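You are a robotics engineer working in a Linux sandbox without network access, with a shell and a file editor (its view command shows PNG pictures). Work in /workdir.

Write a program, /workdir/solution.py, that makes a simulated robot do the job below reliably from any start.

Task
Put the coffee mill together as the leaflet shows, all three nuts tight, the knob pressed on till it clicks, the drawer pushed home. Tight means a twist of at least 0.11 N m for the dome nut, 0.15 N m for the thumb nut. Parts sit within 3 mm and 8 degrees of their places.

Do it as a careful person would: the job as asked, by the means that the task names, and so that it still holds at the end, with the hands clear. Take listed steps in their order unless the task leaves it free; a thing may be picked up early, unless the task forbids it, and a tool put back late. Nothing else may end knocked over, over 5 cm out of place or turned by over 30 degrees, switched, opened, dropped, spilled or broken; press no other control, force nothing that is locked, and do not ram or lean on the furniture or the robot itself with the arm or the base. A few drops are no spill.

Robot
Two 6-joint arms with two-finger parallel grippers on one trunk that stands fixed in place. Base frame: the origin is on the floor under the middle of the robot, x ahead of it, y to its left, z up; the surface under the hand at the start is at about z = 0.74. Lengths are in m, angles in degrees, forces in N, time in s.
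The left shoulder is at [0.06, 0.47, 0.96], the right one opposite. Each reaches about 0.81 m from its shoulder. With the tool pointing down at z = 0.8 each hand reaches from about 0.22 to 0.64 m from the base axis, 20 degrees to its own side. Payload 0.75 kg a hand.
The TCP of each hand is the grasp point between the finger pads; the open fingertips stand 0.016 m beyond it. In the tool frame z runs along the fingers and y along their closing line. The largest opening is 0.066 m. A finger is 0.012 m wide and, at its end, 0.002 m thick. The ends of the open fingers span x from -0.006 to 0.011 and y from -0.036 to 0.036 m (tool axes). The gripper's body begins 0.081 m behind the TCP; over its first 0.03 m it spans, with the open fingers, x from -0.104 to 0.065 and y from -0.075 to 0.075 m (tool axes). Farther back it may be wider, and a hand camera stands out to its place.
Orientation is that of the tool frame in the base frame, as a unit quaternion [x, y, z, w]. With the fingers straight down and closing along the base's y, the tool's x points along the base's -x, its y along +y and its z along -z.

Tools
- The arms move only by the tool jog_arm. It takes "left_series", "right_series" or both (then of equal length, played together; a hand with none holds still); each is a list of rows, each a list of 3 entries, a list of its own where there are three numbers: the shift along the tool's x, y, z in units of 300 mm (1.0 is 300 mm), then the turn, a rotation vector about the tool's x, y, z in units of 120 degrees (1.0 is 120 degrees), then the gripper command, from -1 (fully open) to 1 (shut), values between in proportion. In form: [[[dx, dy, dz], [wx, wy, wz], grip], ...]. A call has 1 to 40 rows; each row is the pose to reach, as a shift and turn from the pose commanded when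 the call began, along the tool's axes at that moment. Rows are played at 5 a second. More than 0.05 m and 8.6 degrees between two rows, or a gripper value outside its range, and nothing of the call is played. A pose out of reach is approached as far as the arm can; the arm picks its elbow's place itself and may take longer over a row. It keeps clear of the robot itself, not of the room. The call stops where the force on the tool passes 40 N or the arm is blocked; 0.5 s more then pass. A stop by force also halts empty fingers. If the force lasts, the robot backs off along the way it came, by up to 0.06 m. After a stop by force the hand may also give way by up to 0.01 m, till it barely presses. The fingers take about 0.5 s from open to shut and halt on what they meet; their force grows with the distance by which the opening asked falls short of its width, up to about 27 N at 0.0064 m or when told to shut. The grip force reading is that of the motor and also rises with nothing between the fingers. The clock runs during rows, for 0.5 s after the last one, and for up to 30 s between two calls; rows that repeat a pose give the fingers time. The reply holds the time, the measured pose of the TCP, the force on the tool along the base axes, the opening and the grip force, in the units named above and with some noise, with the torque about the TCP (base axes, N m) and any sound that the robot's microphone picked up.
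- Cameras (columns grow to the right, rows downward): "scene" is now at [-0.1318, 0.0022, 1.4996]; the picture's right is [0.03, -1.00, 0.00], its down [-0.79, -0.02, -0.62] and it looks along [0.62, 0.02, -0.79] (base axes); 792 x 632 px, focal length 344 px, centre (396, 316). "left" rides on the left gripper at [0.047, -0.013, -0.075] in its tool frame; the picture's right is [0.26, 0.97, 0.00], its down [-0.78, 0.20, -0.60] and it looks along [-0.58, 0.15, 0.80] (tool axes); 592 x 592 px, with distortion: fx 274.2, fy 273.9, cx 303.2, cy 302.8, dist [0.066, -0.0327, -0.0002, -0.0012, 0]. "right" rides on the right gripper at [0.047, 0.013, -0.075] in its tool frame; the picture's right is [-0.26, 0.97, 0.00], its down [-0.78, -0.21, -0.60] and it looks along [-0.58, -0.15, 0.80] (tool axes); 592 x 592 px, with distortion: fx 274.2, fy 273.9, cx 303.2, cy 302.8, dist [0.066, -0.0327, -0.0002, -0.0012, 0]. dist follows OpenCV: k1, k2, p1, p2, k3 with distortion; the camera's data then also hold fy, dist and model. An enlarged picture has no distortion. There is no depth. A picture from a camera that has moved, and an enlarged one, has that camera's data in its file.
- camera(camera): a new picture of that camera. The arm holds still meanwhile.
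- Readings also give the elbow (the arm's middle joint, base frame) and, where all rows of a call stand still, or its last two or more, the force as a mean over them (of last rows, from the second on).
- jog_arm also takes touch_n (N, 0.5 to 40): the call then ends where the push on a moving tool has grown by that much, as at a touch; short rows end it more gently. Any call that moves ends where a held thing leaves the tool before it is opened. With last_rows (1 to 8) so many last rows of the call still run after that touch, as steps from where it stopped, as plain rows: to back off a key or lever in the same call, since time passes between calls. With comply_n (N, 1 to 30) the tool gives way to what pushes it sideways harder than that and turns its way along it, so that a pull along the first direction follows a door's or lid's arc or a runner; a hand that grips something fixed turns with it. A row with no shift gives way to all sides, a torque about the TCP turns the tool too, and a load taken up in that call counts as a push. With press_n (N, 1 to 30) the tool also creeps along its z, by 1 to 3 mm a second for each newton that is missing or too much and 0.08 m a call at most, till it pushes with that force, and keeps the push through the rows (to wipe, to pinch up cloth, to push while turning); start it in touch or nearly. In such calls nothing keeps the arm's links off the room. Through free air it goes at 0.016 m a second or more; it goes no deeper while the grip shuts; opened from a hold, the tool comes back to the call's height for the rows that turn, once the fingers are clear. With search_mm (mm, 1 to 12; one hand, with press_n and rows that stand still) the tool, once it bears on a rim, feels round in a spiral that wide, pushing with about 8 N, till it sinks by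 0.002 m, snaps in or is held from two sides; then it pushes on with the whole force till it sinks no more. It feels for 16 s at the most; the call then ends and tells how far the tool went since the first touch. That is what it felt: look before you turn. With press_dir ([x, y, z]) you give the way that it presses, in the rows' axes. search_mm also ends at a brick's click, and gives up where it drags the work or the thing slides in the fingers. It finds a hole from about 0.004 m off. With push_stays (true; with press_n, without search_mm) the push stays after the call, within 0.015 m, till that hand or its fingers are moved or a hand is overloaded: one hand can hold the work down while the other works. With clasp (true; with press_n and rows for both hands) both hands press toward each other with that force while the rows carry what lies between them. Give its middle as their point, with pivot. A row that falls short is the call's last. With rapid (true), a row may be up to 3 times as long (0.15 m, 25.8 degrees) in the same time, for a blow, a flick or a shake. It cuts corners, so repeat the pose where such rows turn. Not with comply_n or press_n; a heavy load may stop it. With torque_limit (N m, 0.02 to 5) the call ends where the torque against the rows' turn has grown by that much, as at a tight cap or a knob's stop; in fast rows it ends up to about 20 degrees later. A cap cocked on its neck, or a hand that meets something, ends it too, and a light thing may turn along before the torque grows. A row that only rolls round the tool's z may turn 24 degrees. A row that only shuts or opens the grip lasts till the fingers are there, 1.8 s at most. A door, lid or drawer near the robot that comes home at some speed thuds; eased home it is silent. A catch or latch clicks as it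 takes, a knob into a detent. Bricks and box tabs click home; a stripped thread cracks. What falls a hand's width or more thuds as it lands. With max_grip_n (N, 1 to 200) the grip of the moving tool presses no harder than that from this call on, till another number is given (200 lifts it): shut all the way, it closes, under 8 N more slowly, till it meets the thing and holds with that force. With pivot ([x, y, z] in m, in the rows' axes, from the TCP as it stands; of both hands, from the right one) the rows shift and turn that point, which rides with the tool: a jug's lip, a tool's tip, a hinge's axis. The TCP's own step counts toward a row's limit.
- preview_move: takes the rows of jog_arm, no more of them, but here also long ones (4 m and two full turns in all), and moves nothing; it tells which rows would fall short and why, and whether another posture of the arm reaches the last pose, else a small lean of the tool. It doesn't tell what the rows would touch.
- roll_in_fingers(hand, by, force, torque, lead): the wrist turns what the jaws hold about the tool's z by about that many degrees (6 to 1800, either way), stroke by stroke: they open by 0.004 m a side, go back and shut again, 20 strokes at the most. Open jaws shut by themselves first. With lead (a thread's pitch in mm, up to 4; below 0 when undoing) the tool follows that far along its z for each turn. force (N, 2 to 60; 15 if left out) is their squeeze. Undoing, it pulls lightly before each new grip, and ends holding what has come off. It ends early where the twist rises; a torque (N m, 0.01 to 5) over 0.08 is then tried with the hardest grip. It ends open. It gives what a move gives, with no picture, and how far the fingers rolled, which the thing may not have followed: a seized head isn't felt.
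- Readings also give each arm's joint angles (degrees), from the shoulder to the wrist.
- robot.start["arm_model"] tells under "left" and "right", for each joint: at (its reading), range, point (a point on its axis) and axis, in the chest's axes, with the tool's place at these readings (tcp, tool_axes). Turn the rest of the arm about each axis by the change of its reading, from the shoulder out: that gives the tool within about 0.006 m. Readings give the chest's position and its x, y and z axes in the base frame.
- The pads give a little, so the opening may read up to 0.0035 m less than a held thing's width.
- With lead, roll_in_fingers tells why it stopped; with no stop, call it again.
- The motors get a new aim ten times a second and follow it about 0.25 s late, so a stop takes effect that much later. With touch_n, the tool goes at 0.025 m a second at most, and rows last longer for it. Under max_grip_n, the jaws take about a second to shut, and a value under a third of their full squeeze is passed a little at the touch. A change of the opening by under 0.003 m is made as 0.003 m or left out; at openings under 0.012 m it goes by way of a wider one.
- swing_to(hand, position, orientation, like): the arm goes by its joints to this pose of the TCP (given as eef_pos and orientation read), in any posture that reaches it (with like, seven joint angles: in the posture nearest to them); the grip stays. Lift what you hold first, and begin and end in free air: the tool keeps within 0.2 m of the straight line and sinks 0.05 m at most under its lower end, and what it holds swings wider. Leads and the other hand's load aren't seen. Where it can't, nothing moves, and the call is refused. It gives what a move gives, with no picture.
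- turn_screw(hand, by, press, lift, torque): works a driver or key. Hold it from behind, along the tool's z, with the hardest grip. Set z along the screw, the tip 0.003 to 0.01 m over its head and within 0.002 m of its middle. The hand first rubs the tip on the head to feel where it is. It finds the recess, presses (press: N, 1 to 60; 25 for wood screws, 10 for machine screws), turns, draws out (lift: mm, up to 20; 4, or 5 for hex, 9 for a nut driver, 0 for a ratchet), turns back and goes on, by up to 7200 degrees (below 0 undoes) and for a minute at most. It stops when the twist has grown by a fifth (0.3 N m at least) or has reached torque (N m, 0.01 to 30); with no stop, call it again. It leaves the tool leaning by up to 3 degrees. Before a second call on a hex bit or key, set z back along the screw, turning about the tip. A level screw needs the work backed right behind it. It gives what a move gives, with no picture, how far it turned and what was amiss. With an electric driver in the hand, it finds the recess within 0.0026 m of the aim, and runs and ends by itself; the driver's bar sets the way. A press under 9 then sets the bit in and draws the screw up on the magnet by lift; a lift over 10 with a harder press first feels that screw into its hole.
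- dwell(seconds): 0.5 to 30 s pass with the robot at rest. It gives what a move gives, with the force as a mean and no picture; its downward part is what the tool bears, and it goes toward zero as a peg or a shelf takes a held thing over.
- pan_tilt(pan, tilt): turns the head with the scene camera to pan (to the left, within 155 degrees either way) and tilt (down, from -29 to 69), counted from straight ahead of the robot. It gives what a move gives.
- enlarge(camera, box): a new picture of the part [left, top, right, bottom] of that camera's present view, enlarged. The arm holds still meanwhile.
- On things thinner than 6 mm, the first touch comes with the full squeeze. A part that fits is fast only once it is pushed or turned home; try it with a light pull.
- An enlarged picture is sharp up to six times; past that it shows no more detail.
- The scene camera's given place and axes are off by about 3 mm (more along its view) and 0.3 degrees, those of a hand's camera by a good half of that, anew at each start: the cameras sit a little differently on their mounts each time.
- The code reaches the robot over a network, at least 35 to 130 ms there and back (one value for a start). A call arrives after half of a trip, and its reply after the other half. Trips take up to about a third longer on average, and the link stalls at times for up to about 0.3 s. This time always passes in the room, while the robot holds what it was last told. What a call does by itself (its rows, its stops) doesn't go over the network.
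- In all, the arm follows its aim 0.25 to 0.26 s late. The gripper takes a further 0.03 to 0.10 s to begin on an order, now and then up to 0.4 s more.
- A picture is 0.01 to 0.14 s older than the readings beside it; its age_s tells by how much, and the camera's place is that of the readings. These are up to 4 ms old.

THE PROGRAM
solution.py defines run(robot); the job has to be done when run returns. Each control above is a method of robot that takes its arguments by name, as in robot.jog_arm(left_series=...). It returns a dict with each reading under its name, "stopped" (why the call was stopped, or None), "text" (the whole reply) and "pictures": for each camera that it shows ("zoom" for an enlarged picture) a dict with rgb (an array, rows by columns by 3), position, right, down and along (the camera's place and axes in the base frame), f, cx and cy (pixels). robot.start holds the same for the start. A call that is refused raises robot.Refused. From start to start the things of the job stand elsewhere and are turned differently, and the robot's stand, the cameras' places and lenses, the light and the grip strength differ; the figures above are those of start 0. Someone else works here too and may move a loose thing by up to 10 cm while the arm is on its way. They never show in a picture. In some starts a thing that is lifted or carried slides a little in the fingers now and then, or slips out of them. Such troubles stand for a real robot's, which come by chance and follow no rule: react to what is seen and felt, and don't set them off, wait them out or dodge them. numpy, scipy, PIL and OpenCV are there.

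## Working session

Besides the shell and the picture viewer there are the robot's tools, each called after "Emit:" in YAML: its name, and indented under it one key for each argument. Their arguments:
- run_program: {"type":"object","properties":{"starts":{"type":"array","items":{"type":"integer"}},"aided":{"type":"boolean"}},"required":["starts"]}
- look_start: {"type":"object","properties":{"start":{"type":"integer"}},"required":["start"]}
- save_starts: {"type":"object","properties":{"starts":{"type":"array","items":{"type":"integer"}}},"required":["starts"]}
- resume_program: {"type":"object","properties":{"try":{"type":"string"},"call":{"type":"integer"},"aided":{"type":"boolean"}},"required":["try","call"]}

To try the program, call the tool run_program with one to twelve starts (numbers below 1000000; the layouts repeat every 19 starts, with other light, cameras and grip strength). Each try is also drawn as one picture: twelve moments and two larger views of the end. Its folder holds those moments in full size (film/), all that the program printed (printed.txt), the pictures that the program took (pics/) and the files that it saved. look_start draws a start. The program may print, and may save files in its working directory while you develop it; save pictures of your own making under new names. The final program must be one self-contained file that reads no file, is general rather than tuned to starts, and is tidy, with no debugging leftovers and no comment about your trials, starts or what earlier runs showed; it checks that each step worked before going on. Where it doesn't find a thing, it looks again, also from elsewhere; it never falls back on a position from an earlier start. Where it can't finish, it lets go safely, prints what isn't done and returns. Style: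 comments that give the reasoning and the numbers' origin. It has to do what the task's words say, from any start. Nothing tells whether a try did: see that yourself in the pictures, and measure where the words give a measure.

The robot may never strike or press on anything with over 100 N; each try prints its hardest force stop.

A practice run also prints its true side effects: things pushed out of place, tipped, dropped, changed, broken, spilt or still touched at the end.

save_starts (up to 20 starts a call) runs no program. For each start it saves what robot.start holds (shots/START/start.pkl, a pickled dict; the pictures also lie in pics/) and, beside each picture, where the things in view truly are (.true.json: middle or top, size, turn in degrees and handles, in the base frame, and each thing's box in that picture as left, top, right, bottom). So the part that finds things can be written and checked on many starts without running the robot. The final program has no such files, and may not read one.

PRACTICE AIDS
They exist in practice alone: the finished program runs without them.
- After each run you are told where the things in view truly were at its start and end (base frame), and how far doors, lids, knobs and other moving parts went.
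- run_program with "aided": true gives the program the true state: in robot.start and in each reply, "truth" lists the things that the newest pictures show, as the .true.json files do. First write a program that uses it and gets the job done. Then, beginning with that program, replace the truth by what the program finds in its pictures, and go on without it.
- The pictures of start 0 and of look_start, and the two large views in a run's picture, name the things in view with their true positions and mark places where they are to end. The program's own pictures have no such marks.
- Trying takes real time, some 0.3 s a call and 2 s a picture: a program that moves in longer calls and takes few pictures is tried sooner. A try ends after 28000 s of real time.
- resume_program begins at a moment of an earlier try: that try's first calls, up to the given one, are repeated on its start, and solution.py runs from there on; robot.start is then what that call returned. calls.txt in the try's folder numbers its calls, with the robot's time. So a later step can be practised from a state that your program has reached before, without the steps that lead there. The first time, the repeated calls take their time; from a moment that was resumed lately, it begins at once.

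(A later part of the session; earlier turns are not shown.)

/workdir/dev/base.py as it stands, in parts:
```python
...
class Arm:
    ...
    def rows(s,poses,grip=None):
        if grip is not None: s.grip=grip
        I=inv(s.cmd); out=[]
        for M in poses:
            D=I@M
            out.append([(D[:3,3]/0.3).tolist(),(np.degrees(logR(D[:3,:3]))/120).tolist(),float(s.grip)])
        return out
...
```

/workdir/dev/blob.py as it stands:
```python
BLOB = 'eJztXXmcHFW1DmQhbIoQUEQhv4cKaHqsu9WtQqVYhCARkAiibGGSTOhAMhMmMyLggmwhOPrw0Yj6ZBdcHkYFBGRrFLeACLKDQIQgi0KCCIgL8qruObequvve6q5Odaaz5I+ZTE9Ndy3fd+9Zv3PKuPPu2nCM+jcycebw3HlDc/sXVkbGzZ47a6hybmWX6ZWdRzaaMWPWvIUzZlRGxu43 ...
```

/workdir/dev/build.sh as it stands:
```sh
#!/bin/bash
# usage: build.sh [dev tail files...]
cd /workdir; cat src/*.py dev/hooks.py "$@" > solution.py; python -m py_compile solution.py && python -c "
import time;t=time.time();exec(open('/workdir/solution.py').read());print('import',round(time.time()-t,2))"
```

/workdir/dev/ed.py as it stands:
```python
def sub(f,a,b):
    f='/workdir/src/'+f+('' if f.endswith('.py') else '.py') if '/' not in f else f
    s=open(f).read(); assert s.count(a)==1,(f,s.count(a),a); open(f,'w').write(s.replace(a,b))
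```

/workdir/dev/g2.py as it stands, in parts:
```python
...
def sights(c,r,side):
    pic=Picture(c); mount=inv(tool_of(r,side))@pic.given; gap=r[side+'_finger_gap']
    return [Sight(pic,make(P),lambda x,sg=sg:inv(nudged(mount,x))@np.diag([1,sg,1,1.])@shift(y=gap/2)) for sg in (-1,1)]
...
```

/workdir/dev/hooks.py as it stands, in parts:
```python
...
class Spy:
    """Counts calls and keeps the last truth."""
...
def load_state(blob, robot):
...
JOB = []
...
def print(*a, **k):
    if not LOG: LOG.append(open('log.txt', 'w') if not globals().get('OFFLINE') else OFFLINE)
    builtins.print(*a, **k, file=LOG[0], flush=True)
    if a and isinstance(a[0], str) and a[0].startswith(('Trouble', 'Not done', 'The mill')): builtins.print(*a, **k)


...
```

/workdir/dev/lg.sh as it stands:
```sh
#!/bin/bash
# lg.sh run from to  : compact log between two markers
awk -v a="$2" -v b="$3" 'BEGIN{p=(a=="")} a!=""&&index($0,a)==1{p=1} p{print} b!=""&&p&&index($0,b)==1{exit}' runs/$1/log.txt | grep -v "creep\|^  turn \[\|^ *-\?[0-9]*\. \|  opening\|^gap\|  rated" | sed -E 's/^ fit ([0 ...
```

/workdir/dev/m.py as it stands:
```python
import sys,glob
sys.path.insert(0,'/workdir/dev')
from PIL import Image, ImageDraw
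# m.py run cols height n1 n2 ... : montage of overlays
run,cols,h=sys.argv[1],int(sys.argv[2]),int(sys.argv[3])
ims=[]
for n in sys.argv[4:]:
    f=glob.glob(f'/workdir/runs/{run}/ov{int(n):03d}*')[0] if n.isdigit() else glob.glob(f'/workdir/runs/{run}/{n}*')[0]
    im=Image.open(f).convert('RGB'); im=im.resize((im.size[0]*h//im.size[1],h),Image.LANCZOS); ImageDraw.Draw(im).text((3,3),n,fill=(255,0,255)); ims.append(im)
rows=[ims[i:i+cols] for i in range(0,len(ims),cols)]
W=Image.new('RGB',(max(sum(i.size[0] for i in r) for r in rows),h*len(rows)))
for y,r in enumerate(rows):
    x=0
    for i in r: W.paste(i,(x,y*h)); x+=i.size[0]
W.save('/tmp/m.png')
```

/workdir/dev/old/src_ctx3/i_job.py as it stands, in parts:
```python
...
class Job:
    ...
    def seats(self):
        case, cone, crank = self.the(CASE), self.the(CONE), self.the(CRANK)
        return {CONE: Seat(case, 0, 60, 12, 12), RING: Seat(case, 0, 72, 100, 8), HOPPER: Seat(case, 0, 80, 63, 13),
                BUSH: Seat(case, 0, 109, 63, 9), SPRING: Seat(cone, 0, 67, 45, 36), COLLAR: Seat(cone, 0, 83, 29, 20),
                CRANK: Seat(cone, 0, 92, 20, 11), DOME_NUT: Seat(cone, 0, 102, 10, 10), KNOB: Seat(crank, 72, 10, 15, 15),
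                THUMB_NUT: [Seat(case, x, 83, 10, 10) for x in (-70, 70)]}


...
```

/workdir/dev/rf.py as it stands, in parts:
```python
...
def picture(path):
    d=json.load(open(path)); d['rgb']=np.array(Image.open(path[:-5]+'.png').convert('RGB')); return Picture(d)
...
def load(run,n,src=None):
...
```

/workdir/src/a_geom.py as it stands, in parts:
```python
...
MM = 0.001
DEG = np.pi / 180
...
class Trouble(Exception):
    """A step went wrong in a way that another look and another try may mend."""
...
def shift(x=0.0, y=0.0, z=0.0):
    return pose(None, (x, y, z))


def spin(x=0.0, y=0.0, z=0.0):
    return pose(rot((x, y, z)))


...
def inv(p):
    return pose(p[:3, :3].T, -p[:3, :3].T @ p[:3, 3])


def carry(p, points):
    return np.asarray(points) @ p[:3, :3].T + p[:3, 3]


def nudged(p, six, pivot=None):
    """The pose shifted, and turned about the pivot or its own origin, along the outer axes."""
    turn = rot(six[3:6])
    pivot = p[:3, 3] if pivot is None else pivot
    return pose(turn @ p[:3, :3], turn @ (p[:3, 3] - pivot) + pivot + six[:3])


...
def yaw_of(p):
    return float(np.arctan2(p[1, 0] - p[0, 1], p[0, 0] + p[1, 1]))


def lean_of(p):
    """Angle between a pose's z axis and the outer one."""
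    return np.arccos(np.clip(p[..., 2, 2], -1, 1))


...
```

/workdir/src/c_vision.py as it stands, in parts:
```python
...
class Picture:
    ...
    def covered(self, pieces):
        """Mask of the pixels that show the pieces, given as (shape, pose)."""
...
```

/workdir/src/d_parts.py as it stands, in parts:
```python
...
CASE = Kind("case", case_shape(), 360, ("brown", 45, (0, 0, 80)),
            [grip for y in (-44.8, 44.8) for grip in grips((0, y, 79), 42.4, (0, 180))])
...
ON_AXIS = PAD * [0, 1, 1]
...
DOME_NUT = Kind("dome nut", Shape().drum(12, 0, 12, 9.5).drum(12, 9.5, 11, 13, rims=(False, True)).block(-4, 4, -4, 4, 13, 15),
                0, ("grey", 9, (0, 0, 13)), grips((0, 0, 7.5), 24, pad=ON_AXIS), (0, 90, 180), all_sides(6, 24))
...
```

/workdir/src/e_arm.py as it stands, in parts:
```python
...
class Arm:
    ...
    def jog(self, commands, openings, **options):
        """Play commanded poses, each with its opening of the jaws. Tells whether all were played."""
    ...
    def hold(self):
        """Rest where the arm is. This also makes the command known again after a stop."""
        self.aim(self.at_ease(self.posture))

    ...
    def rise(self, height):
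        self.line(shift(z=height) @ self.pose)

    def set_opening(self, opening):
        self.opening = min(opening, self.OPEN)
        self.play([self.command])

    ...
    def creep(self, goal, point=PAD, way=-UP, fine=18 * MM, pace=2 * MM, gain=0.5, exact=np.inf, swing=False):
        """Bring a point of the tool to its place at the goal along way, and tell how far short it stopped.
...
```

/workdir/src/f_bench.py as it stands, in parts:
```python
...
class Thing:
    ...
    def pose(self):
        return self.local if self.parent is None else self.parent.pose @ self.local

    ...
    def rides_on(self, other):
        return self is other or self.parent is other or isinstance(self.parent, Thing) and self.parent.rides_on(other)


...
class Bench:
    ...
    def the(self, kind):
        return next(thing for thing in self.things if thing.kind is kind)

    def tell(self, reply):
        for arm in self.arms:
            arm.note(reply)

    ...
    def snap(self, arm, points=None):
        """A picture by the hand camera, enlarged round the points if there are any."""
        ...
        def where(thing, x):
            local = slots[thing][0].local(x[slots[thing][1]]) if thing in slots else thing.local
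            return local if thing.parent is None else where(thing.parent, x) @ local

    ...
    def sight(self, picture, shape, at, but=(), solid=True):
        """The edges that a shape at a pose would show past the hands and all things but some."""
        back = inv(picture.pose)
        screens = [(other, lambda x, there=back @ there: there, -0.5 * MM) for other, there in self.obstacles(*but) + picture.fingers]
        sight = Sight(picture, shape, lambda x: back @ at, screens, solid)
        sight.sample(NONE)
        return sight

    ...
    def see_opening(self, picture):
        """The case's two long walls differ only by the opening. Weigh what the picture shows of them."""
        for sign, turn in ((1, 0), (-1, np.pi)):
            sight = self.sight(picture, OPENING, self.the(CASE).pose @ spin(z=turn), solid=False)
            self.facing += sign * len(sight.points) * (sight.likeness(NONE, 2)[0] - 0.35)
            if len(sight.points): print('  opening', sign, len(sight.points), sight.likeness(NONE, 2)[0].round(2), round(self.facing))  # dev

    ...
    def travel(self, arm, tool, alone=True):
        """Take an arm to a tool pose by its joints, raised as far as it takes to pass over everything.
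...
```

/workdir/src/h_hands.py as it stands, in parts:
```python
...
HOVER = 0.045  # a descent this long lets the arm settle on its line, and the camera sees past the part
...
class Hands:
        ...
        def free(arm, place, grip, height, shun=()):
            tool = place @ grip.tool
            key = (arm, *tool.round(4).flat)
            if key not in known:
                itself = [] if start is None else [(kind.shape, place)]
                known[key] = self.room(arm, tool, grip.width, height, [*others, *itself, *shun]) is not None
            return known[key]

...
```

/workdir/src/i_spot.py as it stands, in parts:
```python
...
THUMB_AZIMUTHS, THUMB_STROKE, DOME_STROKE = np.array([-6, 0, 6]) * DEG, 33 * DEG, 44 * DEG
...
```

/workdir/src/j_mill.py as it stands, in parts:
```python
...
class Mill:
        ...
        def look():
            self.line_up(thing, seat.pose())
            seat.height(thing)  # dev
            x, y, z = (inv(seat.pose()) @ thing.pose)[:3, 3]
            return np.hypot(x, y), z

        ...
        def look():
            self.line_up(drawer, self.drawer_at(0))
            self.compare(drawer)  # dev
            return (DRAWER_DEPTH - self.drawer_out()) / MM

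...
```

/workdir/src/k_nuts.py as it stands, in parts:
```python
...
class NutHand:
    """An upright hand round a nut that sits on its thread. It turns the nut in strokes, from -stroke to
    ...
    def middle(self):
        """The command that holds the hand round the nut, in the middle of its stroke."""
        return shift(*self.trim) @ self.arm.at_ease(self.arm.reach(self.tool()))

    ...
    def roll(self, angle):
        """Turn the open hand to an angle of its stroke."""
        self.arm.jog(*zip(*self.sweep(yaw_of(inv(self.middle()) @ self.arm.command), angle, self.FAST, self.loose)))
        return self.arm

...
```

```bash
cd /workdir; for s in 1 17 18 10; do bash dev/lg.sh 041_start$s "=== dome_on" "=== s12" 250 | grep "^hand\|^turn\|TRUE\|jog_arm" | sed -E 's/ (collar|thumb|knob):[^ ]*//g; s/\(left hand\).*//; s/\(right hand\).*//' | awk '/^hand/{h=$0;next} /^turn/{print $0, "|", h; next} {print}' | tail -n 32 | cut -c1-150; echo; done; python dev/m.py 041_start1 2 330 117 118 119 120 121 122
```

```text
 TRUE dome nut [ 1. -2. 168.] yaw -58 tilt 1 | mine [ 1.3 -2.4 169.4] 112 
turn -0.04 idle -0.07 31.0 [-0.1 0.7 1. ] -44 | hand [ 1. 0.3 -1.2] trim [ 0.2 0.7 -4. ]
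turn -0.02 idle -0.03 30.8 [ 1.9 -2.7 2.9] -43 | hand [-0.2 -0.3 0.7] trim [ 0.1 0.5 -3.6]
turn -0.03 idle -0.04 31.0 [-2.1 3.8 0.4] -43 | hand [0. 0. 0.6] trim [ 0.1 0.5 -3.2]
 TRUE dome nut [ 1.8 -2.6 167. ] yaw -148 tilt 2 | mine [ 1.8 -3.2 168. ] 111 
turn -0.01 idle -0.02 30.8 [-6.9 9.3 -2.1] -43 | hand [ 0.1 -1.5 -1.4] trim [ 0.2 -0.3 -4. ]
turn -0.01 idle -0.06 31.2 [-10.2 13.8 -2.3] -44 | hand [0.7 0.8 0.3] trim [ 0.6 0.1 -3.9]
 [890 jog_arm] stopped in row 15 
turn inf idle -0.06 19.1 [-0.7 -1.5 4. ] -5 | hand [-0.6 0.3 0.1] trim [ 0.2 0.3 -3.8]
 TRUE dome nut [ 0.8 -0.6 165. ] yaw -23 tilt 1 | mine [ 1. -1.5 166.6] 108 
 [896 jog_arm] stopped in row 8 
turn inf idle -0.04 21.8 [-5.8 9.4 -3.5] -32 | hand [ 0.6 -0.3 11.7] trim [0.6 0.1 3.2]
 [900 jog_arm] stopped in row 11 
turn inf idle -0.01 22.4 [ 4.1 -6.2 1.9] -24 | hand [0.5 0.1 4.8] trim [0.9 0.2 6. ]
 TRUE dome nut [ 1.3 -3.4 165. ] yaw -48 tilt 2 | mine [ 1.4 -3.2 166.7] 109 
turn 0.01 idle 0.02 31.2 [-7.9 11.7 -0.8] -43 | hand [-0.8 -0.9 -6.8] trim [ 0.4 -0.3 1.9]
turn 0.04 idle -0.02 31.0 [-7.3 9.9 -2.1] -43 | hand [-0. 0.6 -7.3] trim [ 0.4 0. -2.5]
 [912 jog_arm] stopped in row 15 
turn inf idle -0.04 22.7 [ 3.9 -6.8 5.3] -13 | hand [-0.4 0.3 -1.4] trim [ 0.2 0.2 -3.3]
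 TRUE dome nut [ 1.3 -3.4 164. ] yaw 48 tilt 2 | mine [ 1.8 -3.4 165.4] 108 
 [918 jog_arm] stopped in row 14 
turn inf idle -0.02 22.4 [-4. 4.9 1.4] -16 | hand [-0.1 0.1 1.9] trim [ 0.1 0.2 -2.2]
 [922 jog_arm] stopped in row 5 
turn inf idle 0.01 22.9 [-3.7 6.5 0.8] -39 | hand [-0.4 -0.4 3.2] trim [-0.1 -0. -0.3]
 TRUE dome nut [ 1.8 -2.6 164. ] yaw 40 tilt 2 | mine [ 2.2 -3.2 165.2] 105 
 TRUE dome nut [ 1.3 -3.4 164. ] yaw 42 tilt 2 | mine [ 1.4 -4. 164.7] 106 
turn -0.08 idle -0.01 23.1 [ 7. -11.2 6.5] -43 | hand [0.9 0.5 0.2] trim [ 0.4 0.3 -0.2]
 TRUE dome nut [ 1.8 -2.6 164. ] yaw 128 tilt 2 | mine [ 2.3 -3.4 165. ] 129 
turn -0.03 idle -0.01 22.9 [ 7.4 -9.4 2.7] -32 | hand [-0.9 0. 1.2] trim [-0.1 0.3 0.5]
 TRUE dome nut [ 3.2 -2.4 164. ] yaw -167 tilt 2 | mine [ 3. -2.4 165. ] -178 
turn -0.05 idle 0.0 22.9 [-13.2 16.1 -1.1] -5 | hand [ 1.1 -0.1 2.1] trim [0.6 0.2 1.8]
 TRUE dome nut [ 3. -1. 164.] yaw -157 tilt 2 | mine [ 3.1 -2.2 164.9] -168 

 TRUE dome nut [ -0.7 0.7 169. ] yaw 120 tilt 1 | mine [ -0.9 2.1 170.4] -138 
turn 0.01 idle -0.03 22.9 [-10.2 13.2 0.3] 44 | hand [-0.4 0.4 0.5] trim [ 0.1 0.5 -0.6]
 TRUE dome nut [ 0. 0. 168.] yaw 33 tilt 0 | mine [ -0.3 1.1 170. ] -158 
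turn 0.05 idle -0.03 22.6 [-5.3 8.4 -5.2] 44 | hand [-0.2 -0.7 5.9] trim [-0. 0.1 2.9]
 TRUE dome nut [ 2.8 -1.6 168. ] yaw -56 tilt 2 | mine [ 1.7 -0.1 170.1] 114 
turn 0.07 idle -0.0 22.7 [ 7.5 -10.1 -2.2] 43 | hand [ 0.8 -0. 8.6] trim [0.4 0.1 6. ]
 TRUE dome nut [ 1.2 -4.3 168. ] yaw -145 tilt 2 | mine [ 0.8 -2.2 170.2] 36 
turn 0.01 idle 0.03 22.7 [-3.1 4. -4.4] 44 | hand [1.1 0.4 2.3] trim [1.1 0.3 6. ]
 TRUE dome nut [ -2.8 0.1 168. ] yaw 125 tilt 1 | mine [ -2.6 1.1 170.1] -54 
turn -0.01 idle -0.0 31.0 [-4.8 7.9 -1. ] -43 | hand [ -2.3 -1.5 -12.5] trim [-0.2 -0.6 -1.5]
turn -0.04 idle -0.02 31.0 [ 2.8 -4.2 3.2] -43 | hand [-0.4 0.6 -3.8] trim [-0.5 -0.2 -3.8]
turn 0.02 idle 0.01 31.0 [ 4.4 -7. 4. ] -43 | hand [ 0. 0.5 -0. ] trim [-0.4 0.1 -3.8]
 TRUE dome nut [ -2.1 0.8 167. ] yaw 36 tilt 1 | mine [ -2.6 0.8 168.3] -57 
turn 0.01 idle -0.04 30.6 [-2.3 2.4 -2.1] -43 | hand [0.5 0.7 5. ] trim [-0.1 0.5 -0.8]
turn 0.01 idle -0.03 31.0 [-2.2 2. -2.3] -43 | hand [ 0.5 -1. 4. ] trim [ 0.1 -0.1 1.6]
turn -0.04 idle -0.04 30.9 [ 4.2 -5.6 2. ] -44 | hand [-0.7 0.4 -0.6] trim [-0.3 0.2 1.2]
 TRUE dome nut [ -2.2 -0.6 165. ] yaw -16 tilt 1 | mine [ -2.7 0.3 166.7] -58 
turn -0.0 idle -0.05 31.2 [ 1.8 -3.5 1. ] -43 | hand [ 1. -0.7 1.4] trim [ 0.3 -0.3 2.1]
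turn 0.01 idle -0.01 30.9 [-8.1 12.4 -3.6] -43 | hand [-0.5 0.4 -2.1] trim [ 0. -0. 0.9]
 [798 jog_arm] stopped in row 35 
turn inf idle -0.03 22.7 [ 10. -15. 7.3] 13 | hand [-0.5 -0.4 -1.6] trim [-0.3 -0.3 -0.1]
 TRUE dome nut [ -2.2 -0.6 163. ] yaw -24 tilt 1 | mine [ -2.6 0.1 165.4] -54 
 [804 jog_arm] stopped in row 37 
turn inf idle -0.02 22.9 [ 7.3 -11.8 5.6] 38 | hand [1.3 1.2 1.1] trim [0.5 0.4 0.6]
 [808 jog_arm] stopped in row 10 
turn inf idle -0.02 22.6 [-7.1 10.2 -0.2] -25 | hand [-0.5 -1.3 1.2] trim [ 0.1 -0.3 1.3]
 TRUE dome nut [ -2.2 -2. 163. ] yaw -106 tilt 1 | mine [ -2.8 -0.5 165. ] -59 
 TRUE dome nut [ -2.9 -1.3 163. ] yaw -106 tilt 2 | mine [ -2.6 -0. 165.1] -60 
turn 0.04 idle -0.04 23.2 [ 0.6 -3.3 3.8] 44 | hand [-0.6 0.2 -2.4] trim [-0.2 -0.2 -0.1]
 TRUE dome nut [ 0. 0. 163.] yaw 167 tilt 1 | mine [ -0.2 1.6 164.9] -148 
turn 0.04 idle -0.03 22.9 [ 1. -0.7 0.3] 37 | hand [-0.9 -0.3 3.6] trim [-0.8 -0.4 2. ]
 TRUE dome nut [ 3.5 -0.9 163. ] yaw 92 tilt 2 | mine [ 2.6 0.1 165.2] 137 

 TRUE dome nut [ -1.9 3.1 169. ] yaw 25 tilt 2 | mine [ -1. 0.8 170.7] -55 
turn 0.02 idle 0.02 31.0 [-7.9 8.4 -0.5] -43 | hand [ 0.2 -0.5 -4.3] trim [ 0.1 -0.3 -2.6]
turn 0.02 idle -0.04 31.0 [-1.7 1.3 0.8] -43 | hand [ 0.2 0.6 -2. ] trim [ 0.2 0.1 -3.8]
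turn 0.03 idle -0.08 31.2 [ 0.1 -0.8 2.3] -43 | hand [-0.5 -0.1 0.4] trim [-0.1 0. -3.6]
 TRUE dome nut [ -1.9 3. 167. ] yaw -36 tilt 2 | mine [ -1. 1.3 168.8] -50 
turn 0.01 idle -0.03 30.7 [ 4.4 -4.6 0.2] -44 | hand [-0.4 -0.3 5.5] trim [-0.3 -0.1 -0.3]
turn -0.03 idle -0.01 30.7 [ 3.5 -3.6 0.6] -43 | hand [0.9 0.3 3.2] trim [0.3 0.1 1.6]
turn 0.01 idle 0.0 31.0 [-0.1 0.3 0.3] -43 | hand [-0.1 0.1 0.4] trim [0.2 0.1 1.8]
 TRUE dome nut [ -0.9 3. 165. ] yaw -100 tilt 2 | mine [ -0.6 1.2 167.2] -58 
turn -0.0 idle -0.02 31.0 [ 2. -1.7 0. ] -43 | hand [-0.3 -0.3 0.8] trim [ 0. -0.1 2.3]
turn -0.04 idle -0.02 31.0 [-1.3 0.3 -0.8] -43 | hand [ 0.4 0.3 -0.1] trim [0.3 0.2 2.2]
turn 0.04 idle -0.05 31.0 [ 4.7 -3.2 1.7] -43 | hand [ 0.4 -0.2 -1.1] trim [0.5 0.1 1.5]
 TRUE dome nut [ -1.9 3. 163. ] yaw 149 tilt 2 | mine [ -1.2 1.4 165.2] -59 
 [943 jog_arm] stopped in row 25 
turn 0 idle 0.03 19.2 [-6.2 4.8 -2.5] 32 | hand [ 0.1 -0.8 -1.6] trim [ 0.6 -0.4 0.6]
 [947 jog_arm] stopped in row 4 
turn 0 idle -0.0 19.9 [-5.2 4.6 -2.5] 14 | hand [-0.5 0.6 -3.2] trim [ 0.3 -0. -1.3]
 [951 jog_arm] stopped in row 4 
turn 0 idle -0.02 19.4 [-1.9 0.7 0.2] 7 | hand [-0.5 1.4 -3.5] trim [-0.1 0.8 -3.4]
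 TRUE dome nut [ -1.9 3. 163. ] yaw 106 tilt 2 | mine [ -1.4 0.8 164.9] -61 
 [957 jog_arm] stopped in row 4 
turn inf idle 0.0 22.6 [-0.5 -0.6 -0.8] -15 | hand [0.3 0.8 0.3] trim [ 0.1 1.3 -3.3]
 TRUE dome nut [ -1.9 4. 163. ] yaw 103 tilt 2 | mine [ -1.1 1.6 165. ] -53 
turn 0.25 idle -0.01 22.1 [ 4.2 -4. 7.9] 43 | hand [-1.1 -1.2 1.9] trim [-0.5 0.5 -2.1]
 [966 jog_arm] stopped in row 14 
turn inf idle 0.04 22.8 [-4.6 4.3 0.1] -20 | hand [ 1. -0.7 2.2] trim [ 0.1 0.1 -0.8]
 TRUE dome nut [ -1.9 3. 163. ] yaw 43 tilt 2 | mine [ -1.3 1.2 165.1] -51 
 TRUE dome nut [ -1.9 3. 163. ] yaw 44 tilt 2 | mine [ -1.1 1.3 165.3] -66 
turn 0.01 idle 0.0 23.0 [-5.7 3.2 -0.3] 44 | hand [-0.2 0.3 0.3] trim [-0.1 0.3 -0.6]
 TRUE dome nut [ 2. 1. 163.] yaw -43 tilt 2 | mine [ 2.3 -0.3 165.1] -153 
turn 0.04 idle -0.04 22.8 [ 9.3 -8.5 0.8] 6 | hand [-0.6 -0.4 8.1] trim [-0.4 0.1 4.2]
 TRUE dome nut [ 2. 1. 163.] yaw -53 tilt 2 | mine [ 2.4 -0.8 164.9] -163 

turn 0.04 idle -0.01 30.7 [11. 15.3 2.8] -44 | hand [ 1.1 -0.3 6.8] trim [0.3 0.2 6. ]
turn -0.04 idle -0.05 30.9 [ 2.9 3.6 -0.9] -44 | hand [ 0.1 -1. 1.3] trim [ 0.4 -0.4 6. ]
turn -0.01 idle -0.05 30.9 [4.4 6.9 1.5] -43 | hand [-0.2 -0. -1.9] trim [ 0.3 -0.4 4.9]
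 TRUE dome nut [ -1.1 -2.6 167. ] yaw -66 tilt 2 | mine [ -1. -1.4 168.3] -163 
turn -0.02 idle 0.01 30.9 [1.8 3.5 2.4] -43 | hand [ 0.1 -0.2 -7.5] trim [ 0.3 -0.5 0.4]
turn 0.0 idle -0.04 31.0 [8.1 9.9 4.6] -43 | hand [-0.1 0.7 0.5] trim [ 0.2 -0.1 0.7]
turn -0.02 idle -0.04 31.4 [-5. -6.1 -1.8] -44 | hand [-0.5 0.1 -0.1] trim [-0.1 -0.1 0.6]
 TRUE dome nut [ -1.1 -2.6 165. ] yaw -140 tilt 2 | mine [ -1.3 -1.7 166.6] -163 
turn -0.01 idle 0.0 31.4 [-4.6 -7.2 -2.5] -43 | hand [-0. 0.5 -0.7] trim [-0.1 0.3 0.2]
turn -0.05 idle -0.05 31.2 [7.3 9.3 3.9] -43 | hand [-0.4 0.1 -1.5] trim [-0.3 0.4 -0.7]
turn -0.02 idle 0.0 31.4 [-7.3 -9.2 -2.2] -43 | hand [-0.3 -0.7 -0.1] trim [-0.5 -0.1 -0.8]
 TRUE dome nut [ -1.7 -3.9 163. ] yaw -173 tilt 2 | mine [ -1.3 -2.2 165. ] -163 
 [775 jog_arm] stopped in row 35 
turn inf idle -0.02 23.3 [-6.4 -9.6 -0.9] 17 | hand [0.3 0.4 0.7] trim [-0.3 0.2 -0.4]
 TRUE dome nut [ -0.7 -3.5 163. ] yaw 69 tilt 2 | mine [ -0.5 -2.2 165. ] -161 
turn 0.21 idle -0.01 22.7 [ -9.1 -12.6 -0.3] 43 | hand [-0.8 0.7 1.8] trim [-0.8 0.6 0.7]
 [784 jog_arm] stopped in row 21 
turn inf idle -0.0 22.7 [13.2 17.9 9.6] -1 | hand [ 1.2 -1.2 1.2] trim [-0. -0.1 1.4]
 [788 jog_arm] stopped in row 10 
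turn inf idle -0.04 22.7 [12. 18. 8.8] -27 | hand [ 1. -0.3 0.6] trim [ 0.6 -0.3 1.8]
 TRUE dome nut [ 0.2 -3.2 163. ] yaw -13 tilt 2 | mine [ -0.2 -1.9 164.8] -165 
 TRUE dome nut [ 0.2 -3.2 163. ] yaw -10 tilt 2 | mine [ -0.3 -2. 164.9] -163 
turn 0.03 idle 0.03 23.3 [0.9 2. 1.1] 43 | hand [-0.3 -0.2 -0.9] trim [ 0.4 -0.5 1.2]
 TRUE dome nut [ -2.8 -1.1 163. ] yaw -96 tilt 2 | mine [ -3.2 0.2 164.8] 111 
turn 0.02 idle 0.02 22.8 [ 8.4 15.6 1.1] 43 | hand [0.2 0.2 3.8] trim [ 0.5 -0.3 3.6]
 TRUE dome nut [ -1.3 0.6 163. ] yaw 178 tilt 1 | mine [ -1. 2. 164.6] 25 
turn 0.0 idle -0.02 22.7 [11.6 19.1 0.5] 43 | hand [-0.8 1.4 8.7] trim [0. 0.5 6. ]
 TRUE dome nut [ 1.9 0.7 163. ] yaw 114 tilt 1 | mine [ 1.1 1.6 164.7] -40 
turn 0.01 idle -0.0 23.3 [-3.4 -5.2 -0.8] 11 | hand [-1.2 0.6 4.4] trim [-0.7 0.9 6. ]
 TRUE dome nut [ 1.3 -0.6 163. ] yaw 76 tilt 1 | mine [ 1. 1. 164.8] -77 
turn -0.01 idle 0.0 23.3 [4.8 7.8 1.5] -8 | hand [0.8 0.3 1.2] trim [-0.2 1.1 6. ]
 TRUE dome nut [ 1.3 -0.6 163. ] yaw 91 tilt 1 | mine [ 1. 0.9 164.6] -62 
```

View /tmp/m.png

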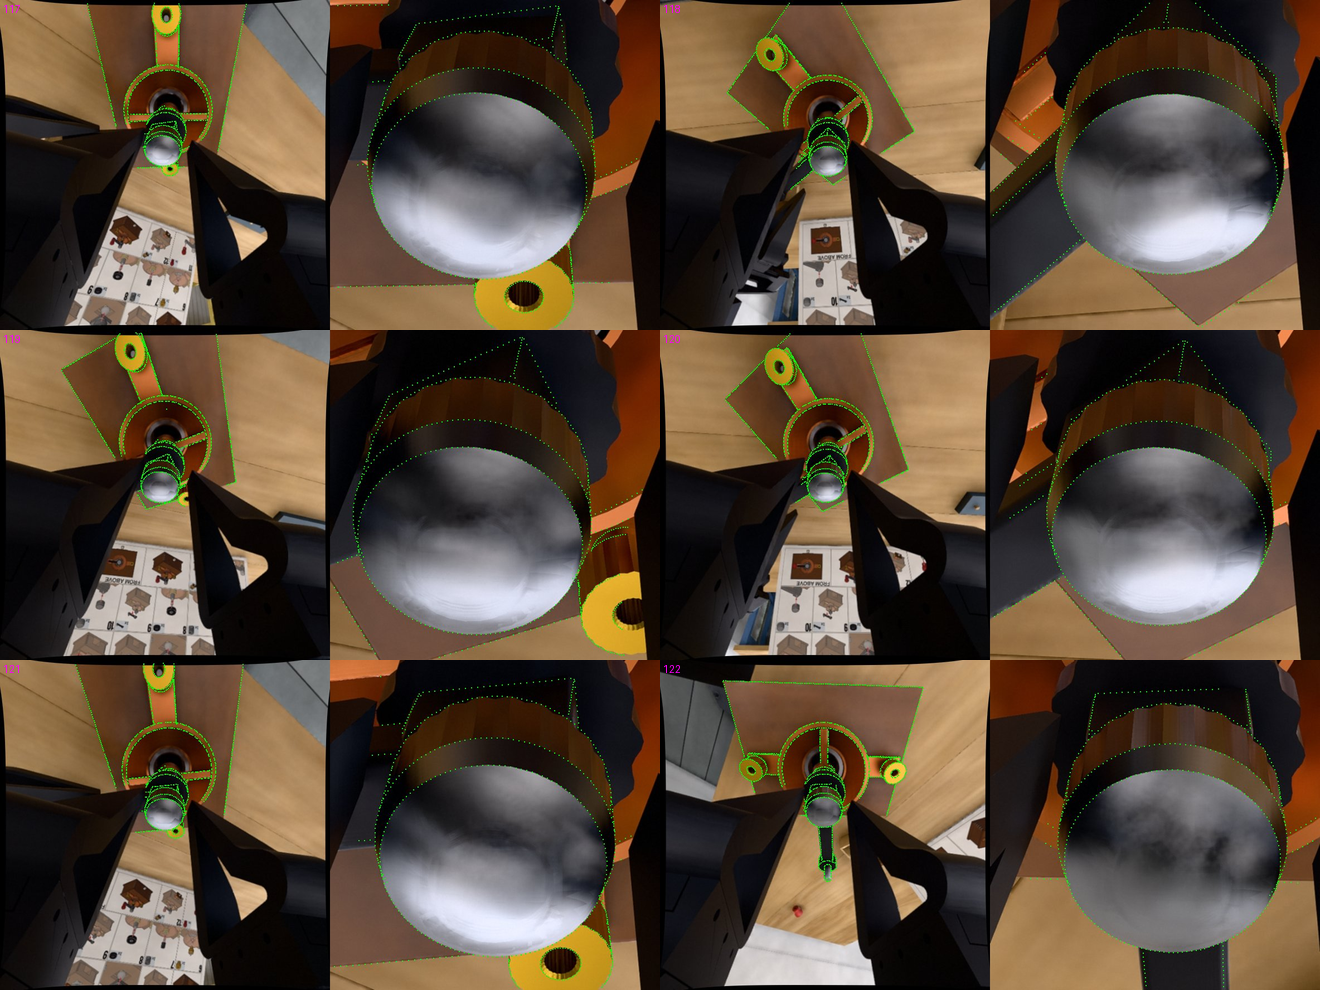

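```bash
cd /workdir; for s in 1 17 18 10; do bash dev/lg.sh 041_start$s "=== s05" "=== s07" 250 | grep "^hand\|^turn\|TRUE\|jog_arm\|===" | sed -E 's/\((left|right) hand\)//; s/; the commanded.*//; s/the torque grew by the amount asked/TQ/' | awk '/^hand/{h=$0;next} /^turn/{print $0, "|", h; next} {print}' | sed -E 's/idle [-0-9.]+ //; s/\[[^]]*\] (-?[0-9]+) \|/\1 |/; s/TRUE thumb nut//' | grep -B9 "^=== s0[67]" | cut -c1-110; echo; done; grep "943 jog\|947 jog" runs/041_start18/log.txt | cut -c1-300; cat dev/resume.py
```

```text
turn 0.03 19.8 33 | hand [-0. -0.9 0.3] trim [0.4 0.1 1.8]
 [362 jog_arm] stopped in row 36 : TQ
turn inf 19.6 -6 | hand [-0.4 0.5 0.6] trim [0.1 0.4 2.2]
  [-69.8 -0. 84. ] yaw 174 tilt 0 | mine [-70.2 -0. 84.8] -60 
 [368 jog_arm] stopped in row 8 : TQ
turn inf 19.4 -2 | hand [ 0.3 -1. -0.4] trim [ 0.3 -0.2 1.9]
 [372 jog_arm] stopped in row 8 : TQ
turn inf 19.4 -1 | hand [ 0.4 -0.2 -0.3] trim [ 0.6 -0.3 1.7]
  [-69.8 -0. 84. ] yaw 173 tilt 0 | mine [-70.1 -0. 84.6] -60 
=== s06 at call 379 t 562.3 cpu 71
--
turn inf 19.6 4 | hand [-0.1 0. 0.2] trim [-0. 1.1 -4.3]
  [69.4 0.3 84. ] yaw 52 tilt 0 | mine [70.3 0. 84.9] 0 
turn 0.19 17.4 13 | hand [-0.5 -0.8 -0.5] trim [-0.3 0.6 -4.6]
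turn 0.08 17.6 13 | hand [-1.8 -0.2 -1.1] trim [-1.4 0.5 -5.2]
 [503 jog_arm] stopped in row 12 : TQ
turn inf 19.4 6 | hand [-1. 0.4 -0.4] trim [-2. 0.7 -5.5]
 [507 jog_arm] stopped in row 12 : TQ
turn inf 19.4 8 | hand [-0.4 -0.7 2.1] trim [-2.3 0.3 -4.2]
  [69.4 0.3 84. ] yaw 49 tilt 0 | mine [70.2 -0.1 84.9] 0 
=== s07 at call 514 t 857.1 cpu 106

turn 0.06 20.2 32 | hand [-0.1 0.7 0.8] trim [-0.7 0.3 -0.7]
 [341 jog_arm] stopped in row 28 : TQ
turn inf 19.8 -24 | hand [-0.1 -0.4 0.8] trim [-0.8 0. -0.3]
  [-69.6 -1. 84. ] yaw 158 tilt 0 | mine [-70.2 0.1 85.3] -135 
 [347 jog_arm] stopped in row 12 : TQ
turn inf 19.4 9 | hand [ 1. -0. 0.5] trim [-0.2 0. 0. ]
 [351 jog_arm] stopped in row 12 : TQ
turn inf 19.4 9 | hand [-0.2 0.5 0.6] trim [-0.3 0.3 0.4]
  [-70.4 -0.4 84. ] yaw 153 tilt 0 | mine [-70.2 0.2 85.3] -135 
=== s06 at call 358 t 532.2 cpu 66
--
turn 0.1 19.5 32 | hand [-0.5 0.9 0.7] trim [0.2 1.1 0.8]
 [438 jog_arm] stopped in row 28 : TQ
turn inf 19.8 10 | hand [ 0.7 -0.9 0.9] trim [0.6 0.5 1.3]
  [70.2 0.1 84. ] yaw -145 tilt 0 | mine [70.1 -0.2 85.7] -150 
 [444 jog_arm] stopped in row 13 : TQ
turn inf 19.4 11 | hand [-0.2 -0.3 2. ] trim [0.5 0.3 2.5]
 [448 jog_arm] stopped in row 4 : TQ
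turn inf 19.7 -12 | hand [ 0.5 -1.8 1.1] trim [ 0.8 -0.8 3.2]
  [70.1 -0.1 84. ] yaw -145 tilt 0 | mine [70. 0.1 85.7] -150 
=== s07 at call 455 t 741.6 cpu 84

turn 0.06 19.9 32 | hand [ 0. -1.2 1.6] trim [-0.5 -0.3 2.1]
 [452 jog_arm] stopped in row 20 : TQ
turn inf 19.7 -11 | hand [ 0.4 -0.6 -0.5] trim [-0.3 -0.7 1.8]
  [-70. -0.8 84. ] yaw 1 tilt 0 | mine [-69.7 -0.2 85.2] 91 
 [458 jog_arm] stopped in row 7 : TQ
turn inf 19.7 -4 | hand [ 1.4 0.7 -1.7] trim [ 0.6 -0.3 0.8]
 [462 jog_arm] stopped in row 7 : TQ
turn inf 19.7 -3 | hand [ 0.5 -0. -1.8] trim [ 0.9 -0.3 -0.3]
  [-70. -0.8 84. ] yaw -1 tilt 0 | mine [-69.8 -0.3 85.3] 91 
=== s06 at call 469 t 613.1 cpu 77
--
  [70. -0.2 85. ] yaw 78 tilt 0 | mine [70. -0.2 86.1] -163 
turn 0.12 19.7 32 | hand [ 0.6 0.2 -1.4] trim [-0.3 0.3 -3. ]
 [594 jog_arm] stopped in row 4 : TQ
turn inf 19.7 16 | hand [-1. 0.1 -1.4] trim [-0.9 0.4 -3.8]
  [70. 0.8 84. ] yaw 141 tilt 0 | mine [70.1 -0.2 85.5] -163 
turn 0.33 19.2 13 | hand [ 1.1 -0.5 -0.8] trim [-0.2 0.1 -4.3]
 [603 jog_arm] stopped in row 7 : TQ
turn inf 19.4 -4 | hand [ 0.5 -0. -0.3] trim [ 0.1 0.1 -4.5]
  [70. -0.4 84. ] yaw 135 tilt 0 | mine [70.4 -0.4 85.7] -163 
=== s07 at call 610 t 848.2 cpu 97

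turn 0.07 20.0 32 | hand [0.1 0.1 0.4] trim [-1.3 0.8 -2.3]
  [-69.6 0. 84. ] yaw -137 tilt 0 | mine [-70.1 0.1 85. ] -105 
 [352 jog_arm] stopped in row 28 : TQ
turn inf 18.6 -17 | hand [-0.4 -0.3 -2.9] trim [-1.6 0.6 -4.1]
  [-69.6 0. 84. ] yaw 91 tilt 0 | mine [-70.2 0.1 85.1] -105 
turn 0.27 19.5 13 | hand [-0.1 1.6 4.7] trim [-1.6 1.6 -1.3]
turn 0.17 19.6 13 | hand [0.5 0.1 5. ] trim [-1.3 1.6 1.7]
turn 0.24 19.6 13 | hand [1.4 0.5 5.1] trim [-0.5 1.9 4.7]
  [-69.6 0. 84. ] yaw 88 tilt 0 | mine [-70.1 0.1 84.9] -105 
=== s06 at call 370 t 519.2 cpu 80
--
turn 0.1 19.7 33 | hand [0.4 0.6 2.3] trim [-0.2 0.6 1.4]
turn -0.02 20.2 33 | hand [ 0.2 -1.1 1.5] trim [-0. -0.1 2.3]
turn 0.23 20.0 32 | hand [-0.1 -0.4 -0.8] trim [-0.1 -0.3 1.8]
  [69.6 1.2 84. ] yaw -134 tilt 0 | mine [70.1 -0.1 85.2] 165 
 [459 jog_arm] stopped in row 10 : TQ
turn inf 19.6 3 | hand [-0.9 0.6 -0.1] trim [-0.6 0.1 1.7]
turn 0.13 19.6 13 | hand [0.8 0. 0.1] trim [-0.1 0.1 1.8]
turn 0.24 19.8 13 | hand [ 0.7 -0.1 -0. ] trim [0.3 0. 1.8]
  [70. 0.2 84. ] yaw -139 tilt 0 | mine [70.1 0.1 85.2] 165 
=== s07 at call 472 t 731.3 cpu 97

   [943 jog_arm] stopped in row 25 (left hand): the held thing left the tool; the commanded pose is now the measured one stopped in row 25 (left hand): the held thing left the tool; the commanded pose is now the measured one
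   [947 jog_arm] stopped in row 4 (left hand): the held thing left the tool; the commanded pose is now the measured one stopped in row 4 (left hand): the held thing left the tool; the commanded pose is now the measured one
# usage: resume.py state.pkl  -> writes dev/blob.py and prints the call number
import sys,base64,zlib,pickletools
raw=open(sys.argv[1],'rb').read()
open('/workdir/dev/blob.py','w').write('\nBLOB = '+repr(base64.b64encode(zlib.compress(raw)).decode())+'\n')
```

```bash
cd /workdir; cp -r src dev/old/src_ctx8a; cat dev/ed.py; cat > /tmp/e.py <<'E'
import sys; sys.path.insert(0,'/workdir/dev')
from ed import sub
sub('k_nuts','''        self.trim = np.zeros(3)  # makes up for the arm's sinking while the wrist rocks
        mill.bench.travel(arm, shift(z=HOVER) @ self.tool())
        self.look()
        arm.opening = self.loose + 3 * MM
        if arm.creep(self.tool(), fine=15 * MM, pace=3 * MM) > 4 * MM:
            raise Trouble(f"the fingers met something above the {nut.kind.name}")

    def tool(self):
        axes = self.mill.case.pose @ spin(z=self.azimuth) @ spin(y=np.pi)
        return pose(axes, carry(self.nut.pose, self.grip.tool[:3, 3]))
''','''        # The dome nut is low: fingers that are higher slip off it, lower ones grip the crank's hub as well.
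        self.leeway = 1.5 * MM if nut.kind is DOME_NUT else 4 * MM
        self.trim = np.zeros(3)  # makes up for the arm's drift while the wrist rocks
        mill.bench.travel(arm, shift(z=HOVER) @ self.tool())
        self.look()
        self.descend(0)

    def tool(self, angle=0.0):
        axes = self.mill.case.pose @ spin(z=self.azimuth) @ spin(y=np.pi) @ spin(z=angle)
        return pose(axes, carry(self.nut.pose, self.grip.tool[:3, 3]))

    def miss(self):
        return self.arm.miss(self.tool(), ON_AXIS)

    def descend(self, angle):
        self.arm.opening = self.loose + 3 * MM
        if self.arm.creep(self.tool(angle), ON_AXIS, fine=12 * MM) > 4 * MM:
            raise Trouble(f"the fingers met something above the {self.nut.kind.name}")
''')
sub('k_nuts','''        arm = self.roll(-span / 2)
        self.trim = np.clip(self.trim + 0.6 * arm.miss(self.tool(), ON_AXIS), -6 * MM, 6 * MM)
        print('hand', arm.miss(self.tool(), ON_AXIS) / MM, 'trim', self.trim / MM)  # dev
        idle = arm.twist
''','''        arm = self.roll(-span / 2)
        # The arm sinks at a stop and when the nut drags it along. Only a new descent mends that.
        for _ in range(2):
            if abs(self.miss()[2]) > self.leeway:
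                print('settle', self.miss() / MM)  # dev
                if self.miss()[2] > 0:
                    arm.rise(self.miss()[2] + 0.012)
                self.descend(-span / 2)
                self.roll(-span / 2)
        print('hand', self.miss() / MM, 'trim', self.trim / MM)  # dev
        idle = arm.twist  # dev
''')
sub('k_nuts','''        arm.jog(*zip(*rows[:40]), **options)
''','''        if arm.jog(*zip(*rows[:40]), **options) and count > 1:
            self.trim = np.clip(self.trim + 0.6 * self.miss(), -6 * MM, 6 * MM)
''')
sub('k_nuts',"round(yaw_of(inv(self.middle()) @ arm.read) / DEG))  # dev","round(yaw_of(inv(self.middle()) @ arm.read) / DEG), 'end', round(self.miss()[2] / MM, 1))  # dev")
# the mill counts as a whole
sub('f_bench','''        found = {thing: np.average([s.support for s in own], weights=[len(s.points) + 1e-6 for s in own])
                 for thing, own in sights.items()}
        if found.get(self.the(CASE), 0) > 0.6:
            self.see_opening(pictures[0])
        return found
''','''        found, case = {thing: share(own) for thing, own in sights.items()}, self.the(CASE)
        if case in found:
            if found[case] > 0.6:
                self.see_opening(pictures[0])
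            # From some sides the case shows few clear edges, so what is in it speaks for it too.
            found[case] = max(found[case], share([s for thing, own in sights.items() if thing.rides_on(case) for s in own]) - 0.1)
        return found
''')
sub('f_bench','''            return local if thing.parent is None else where(thing.parent, x) @ local

''','''            return local if thing.parent is None else where(thing.parent, x) @ local

        def share(own):
            return np.average([sight.support for sight in own], weights=[len(sight.points) + 1e-6 for sight in own])

''')
sub('g_survey','''                free &= picture.covered([top.piece]) > 0
''','''                free &= picture.covered([top.piece]) > 0
                if not free.any():
                    return
''')
E
python /tmp/e.py; grep -n "^hold" runs/041_start1/log.txt; sed -n 912,920p runs/041_start1/calls.txt | cut -c1-120; grep -n "blob" dev/*.py dev/*.sh | head
```

```text
def sub(f,a,b):
    f='/workdir/src/'+f+('' if f.endswith('.py') else '.py') if '/' not in f else f
    s=open(f).read(); assert s.count(a)==1,(f,s.count(a),a); open(f,'w').write(s.replace(a,b))
815:hold 2.8 left 300 -90 70 0.015
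912 1427.2 s jog_arm
913 1428.0 s swing_to
914 1429.8 s jog_arm
915 1429.9 s camera
916 1430.1 s enlarge
917 1433.5 s jog_arm
918 1439.2 s jog_arm
919 1440.1 s swing_to
920 1441.5 s jog_arm
dev/hooks.py:80:def load_state(blob, robot):
dev/hooks.py:86:    raw, robot.calls, COUNT[0] = U(io.BytesIO(zlib.decompress(base64.b64decode(blob)))).load()
dev/resume.py:1:# usage: resume.py state.pkl  -> writes dev/blob.py and prints the call number
dev/resume.py:4:open('/workdir/dev/blob.py','w').write('\nBLOB = '+repr(base64.b64encode(zlib.compress(raw)).decode())+'\n')
```

```bash
cd /workdir; python dev/resume.py runs/041_start1/state_dome_on.pkl; python - <<'E'
import pickle,base64,zlib
d=pickle.load(open('/workdir/runs/041_start1/fit120.pkl','rb'))
open('/workdir/dev/blob.py','a').write('FIT = '+repr(base64.b64encode(zlib.compress(pickle.dumps({k:d[k] for k in ('things','doubts')}))).decode())+'\n')
E
cat > dev/x_common.py <<'E'

def resume(robot):
    spy = Spy(robot); job = load_state(BLOB, spy); JOB.append(job); b = job.bench
    d = pickle.loads(zlib.decompress(base64.b64decode(FIT))); old = b.things; b.things = []
    for k, l, p in d['things']: t = next(t for t in old if t.kind.name == k and t not in b.things); t.local = l; b.things.append(t)
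    for t, (_, _, p) in zip(b.things, d['things']): t.parent = None if p is None else b.things[p] if isinstance(p, int) else b.arms[p == 'right']
    for i, axes, spread, pivot, x in d['doubts']: b.things[i].local = nudged(b.things[i].local, x @ axes, pivot)
    b.tell(robot.dwell(seconds=0.5))
    return job

def truth(job, arm, note=''):
    job.bench.snap(arm)
    T = {t['name']: t for t in job.bench.robot.truth if t['centre'][0] < 1}
    try:
        c, k, n = (T[x]['yaw'] for x in ('cone burr', 'mill crank', 'dome nut'))
        s = f"crank {k:.0f} play {(k-c+45)%90-45:.0f} tilts {T['mill crank']['tilt']} {T['cone burr']['tilt']} nut {(n-c)%360:.0f} z {T['dome nut']['foot_top_z']} cz {T['mill crank']['centre'][2]}"
    except KeyError as e: s = 'missing ' + str(e)
    print('T', note, s); builtins.print(note, s)

def nuthand(job):
    b = job.bench; h = NutHand.__new__(NutHand); arm = b.arms[0]
    h.mill, h.nut, h.seat, h.arm, h.azimuth, h.stroke = job.mill, b.the(DOME_NUT), job.mill.seats[DOME_NUT][0], arm, 300 * DEG, DOME_STROKE
    h.grip = next(g for g in DOME_NUT.grips if lean_of(g.tool) > 179 * DEG); h.loose = h.grip.width + 7 * MM; h.leeway = 1.5 * MM; h.trim = np.zeros(3)
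    arm.opening = h.loose; arm.hold(); arm.twist = 0
    return h

def ramp(job, h, first, last, step, limit, squeeze=None):
    arm = h.roll(first * DEG)
    for _ in range(2):
        if abs(h.miss()[2]) > h.leeway:
            if h.miss()[2] > 0: arm.rise(h.miss()[2] + 0.012)
            h.descend(first * DEG); h.roll(first * DEG)
    idle = arm.twist; middle = h.middle(); op = 0.0 if squeeze is None else h.grip.width - squeeze
    builtins.print('-- ramp', first, last, 'idle', round(idle, 2), 'miss', h.miss() / MM)
    for a in np.arange(first, last + step / 2, step):
        arm.jog([middle @ spin(z=a * DEG)] * 2, [op] * 2)
        truth(job, arm, f'{a:.0f} read {yaw_of(inv(middle) @ arm.read) / DEG:.1f} twist {arm.twist:.2f} gap {arm.gap / MM:.1f} z {h.miss()[2] / MM:.1f} |')
        if abs(arm.twist) > limit or arm.stopped: break
    arm.set_opening(h.loose); truth(job, arm, 'open')
E
cat > dev/x1.py <<'E'

def run(robot):
    job = resume(robot); h = nuthand(job); truth(job, h.arm, 'start')
    for _ in range(3): ramp(job, h, -44, 44, 8, 0.27)
    ramp(job, h, 30, -30, -5, 0.16)
E
bash dev/build.sh dev/blob.py dev/x_common.py dev/x1.py
```

```text
(no output)
```

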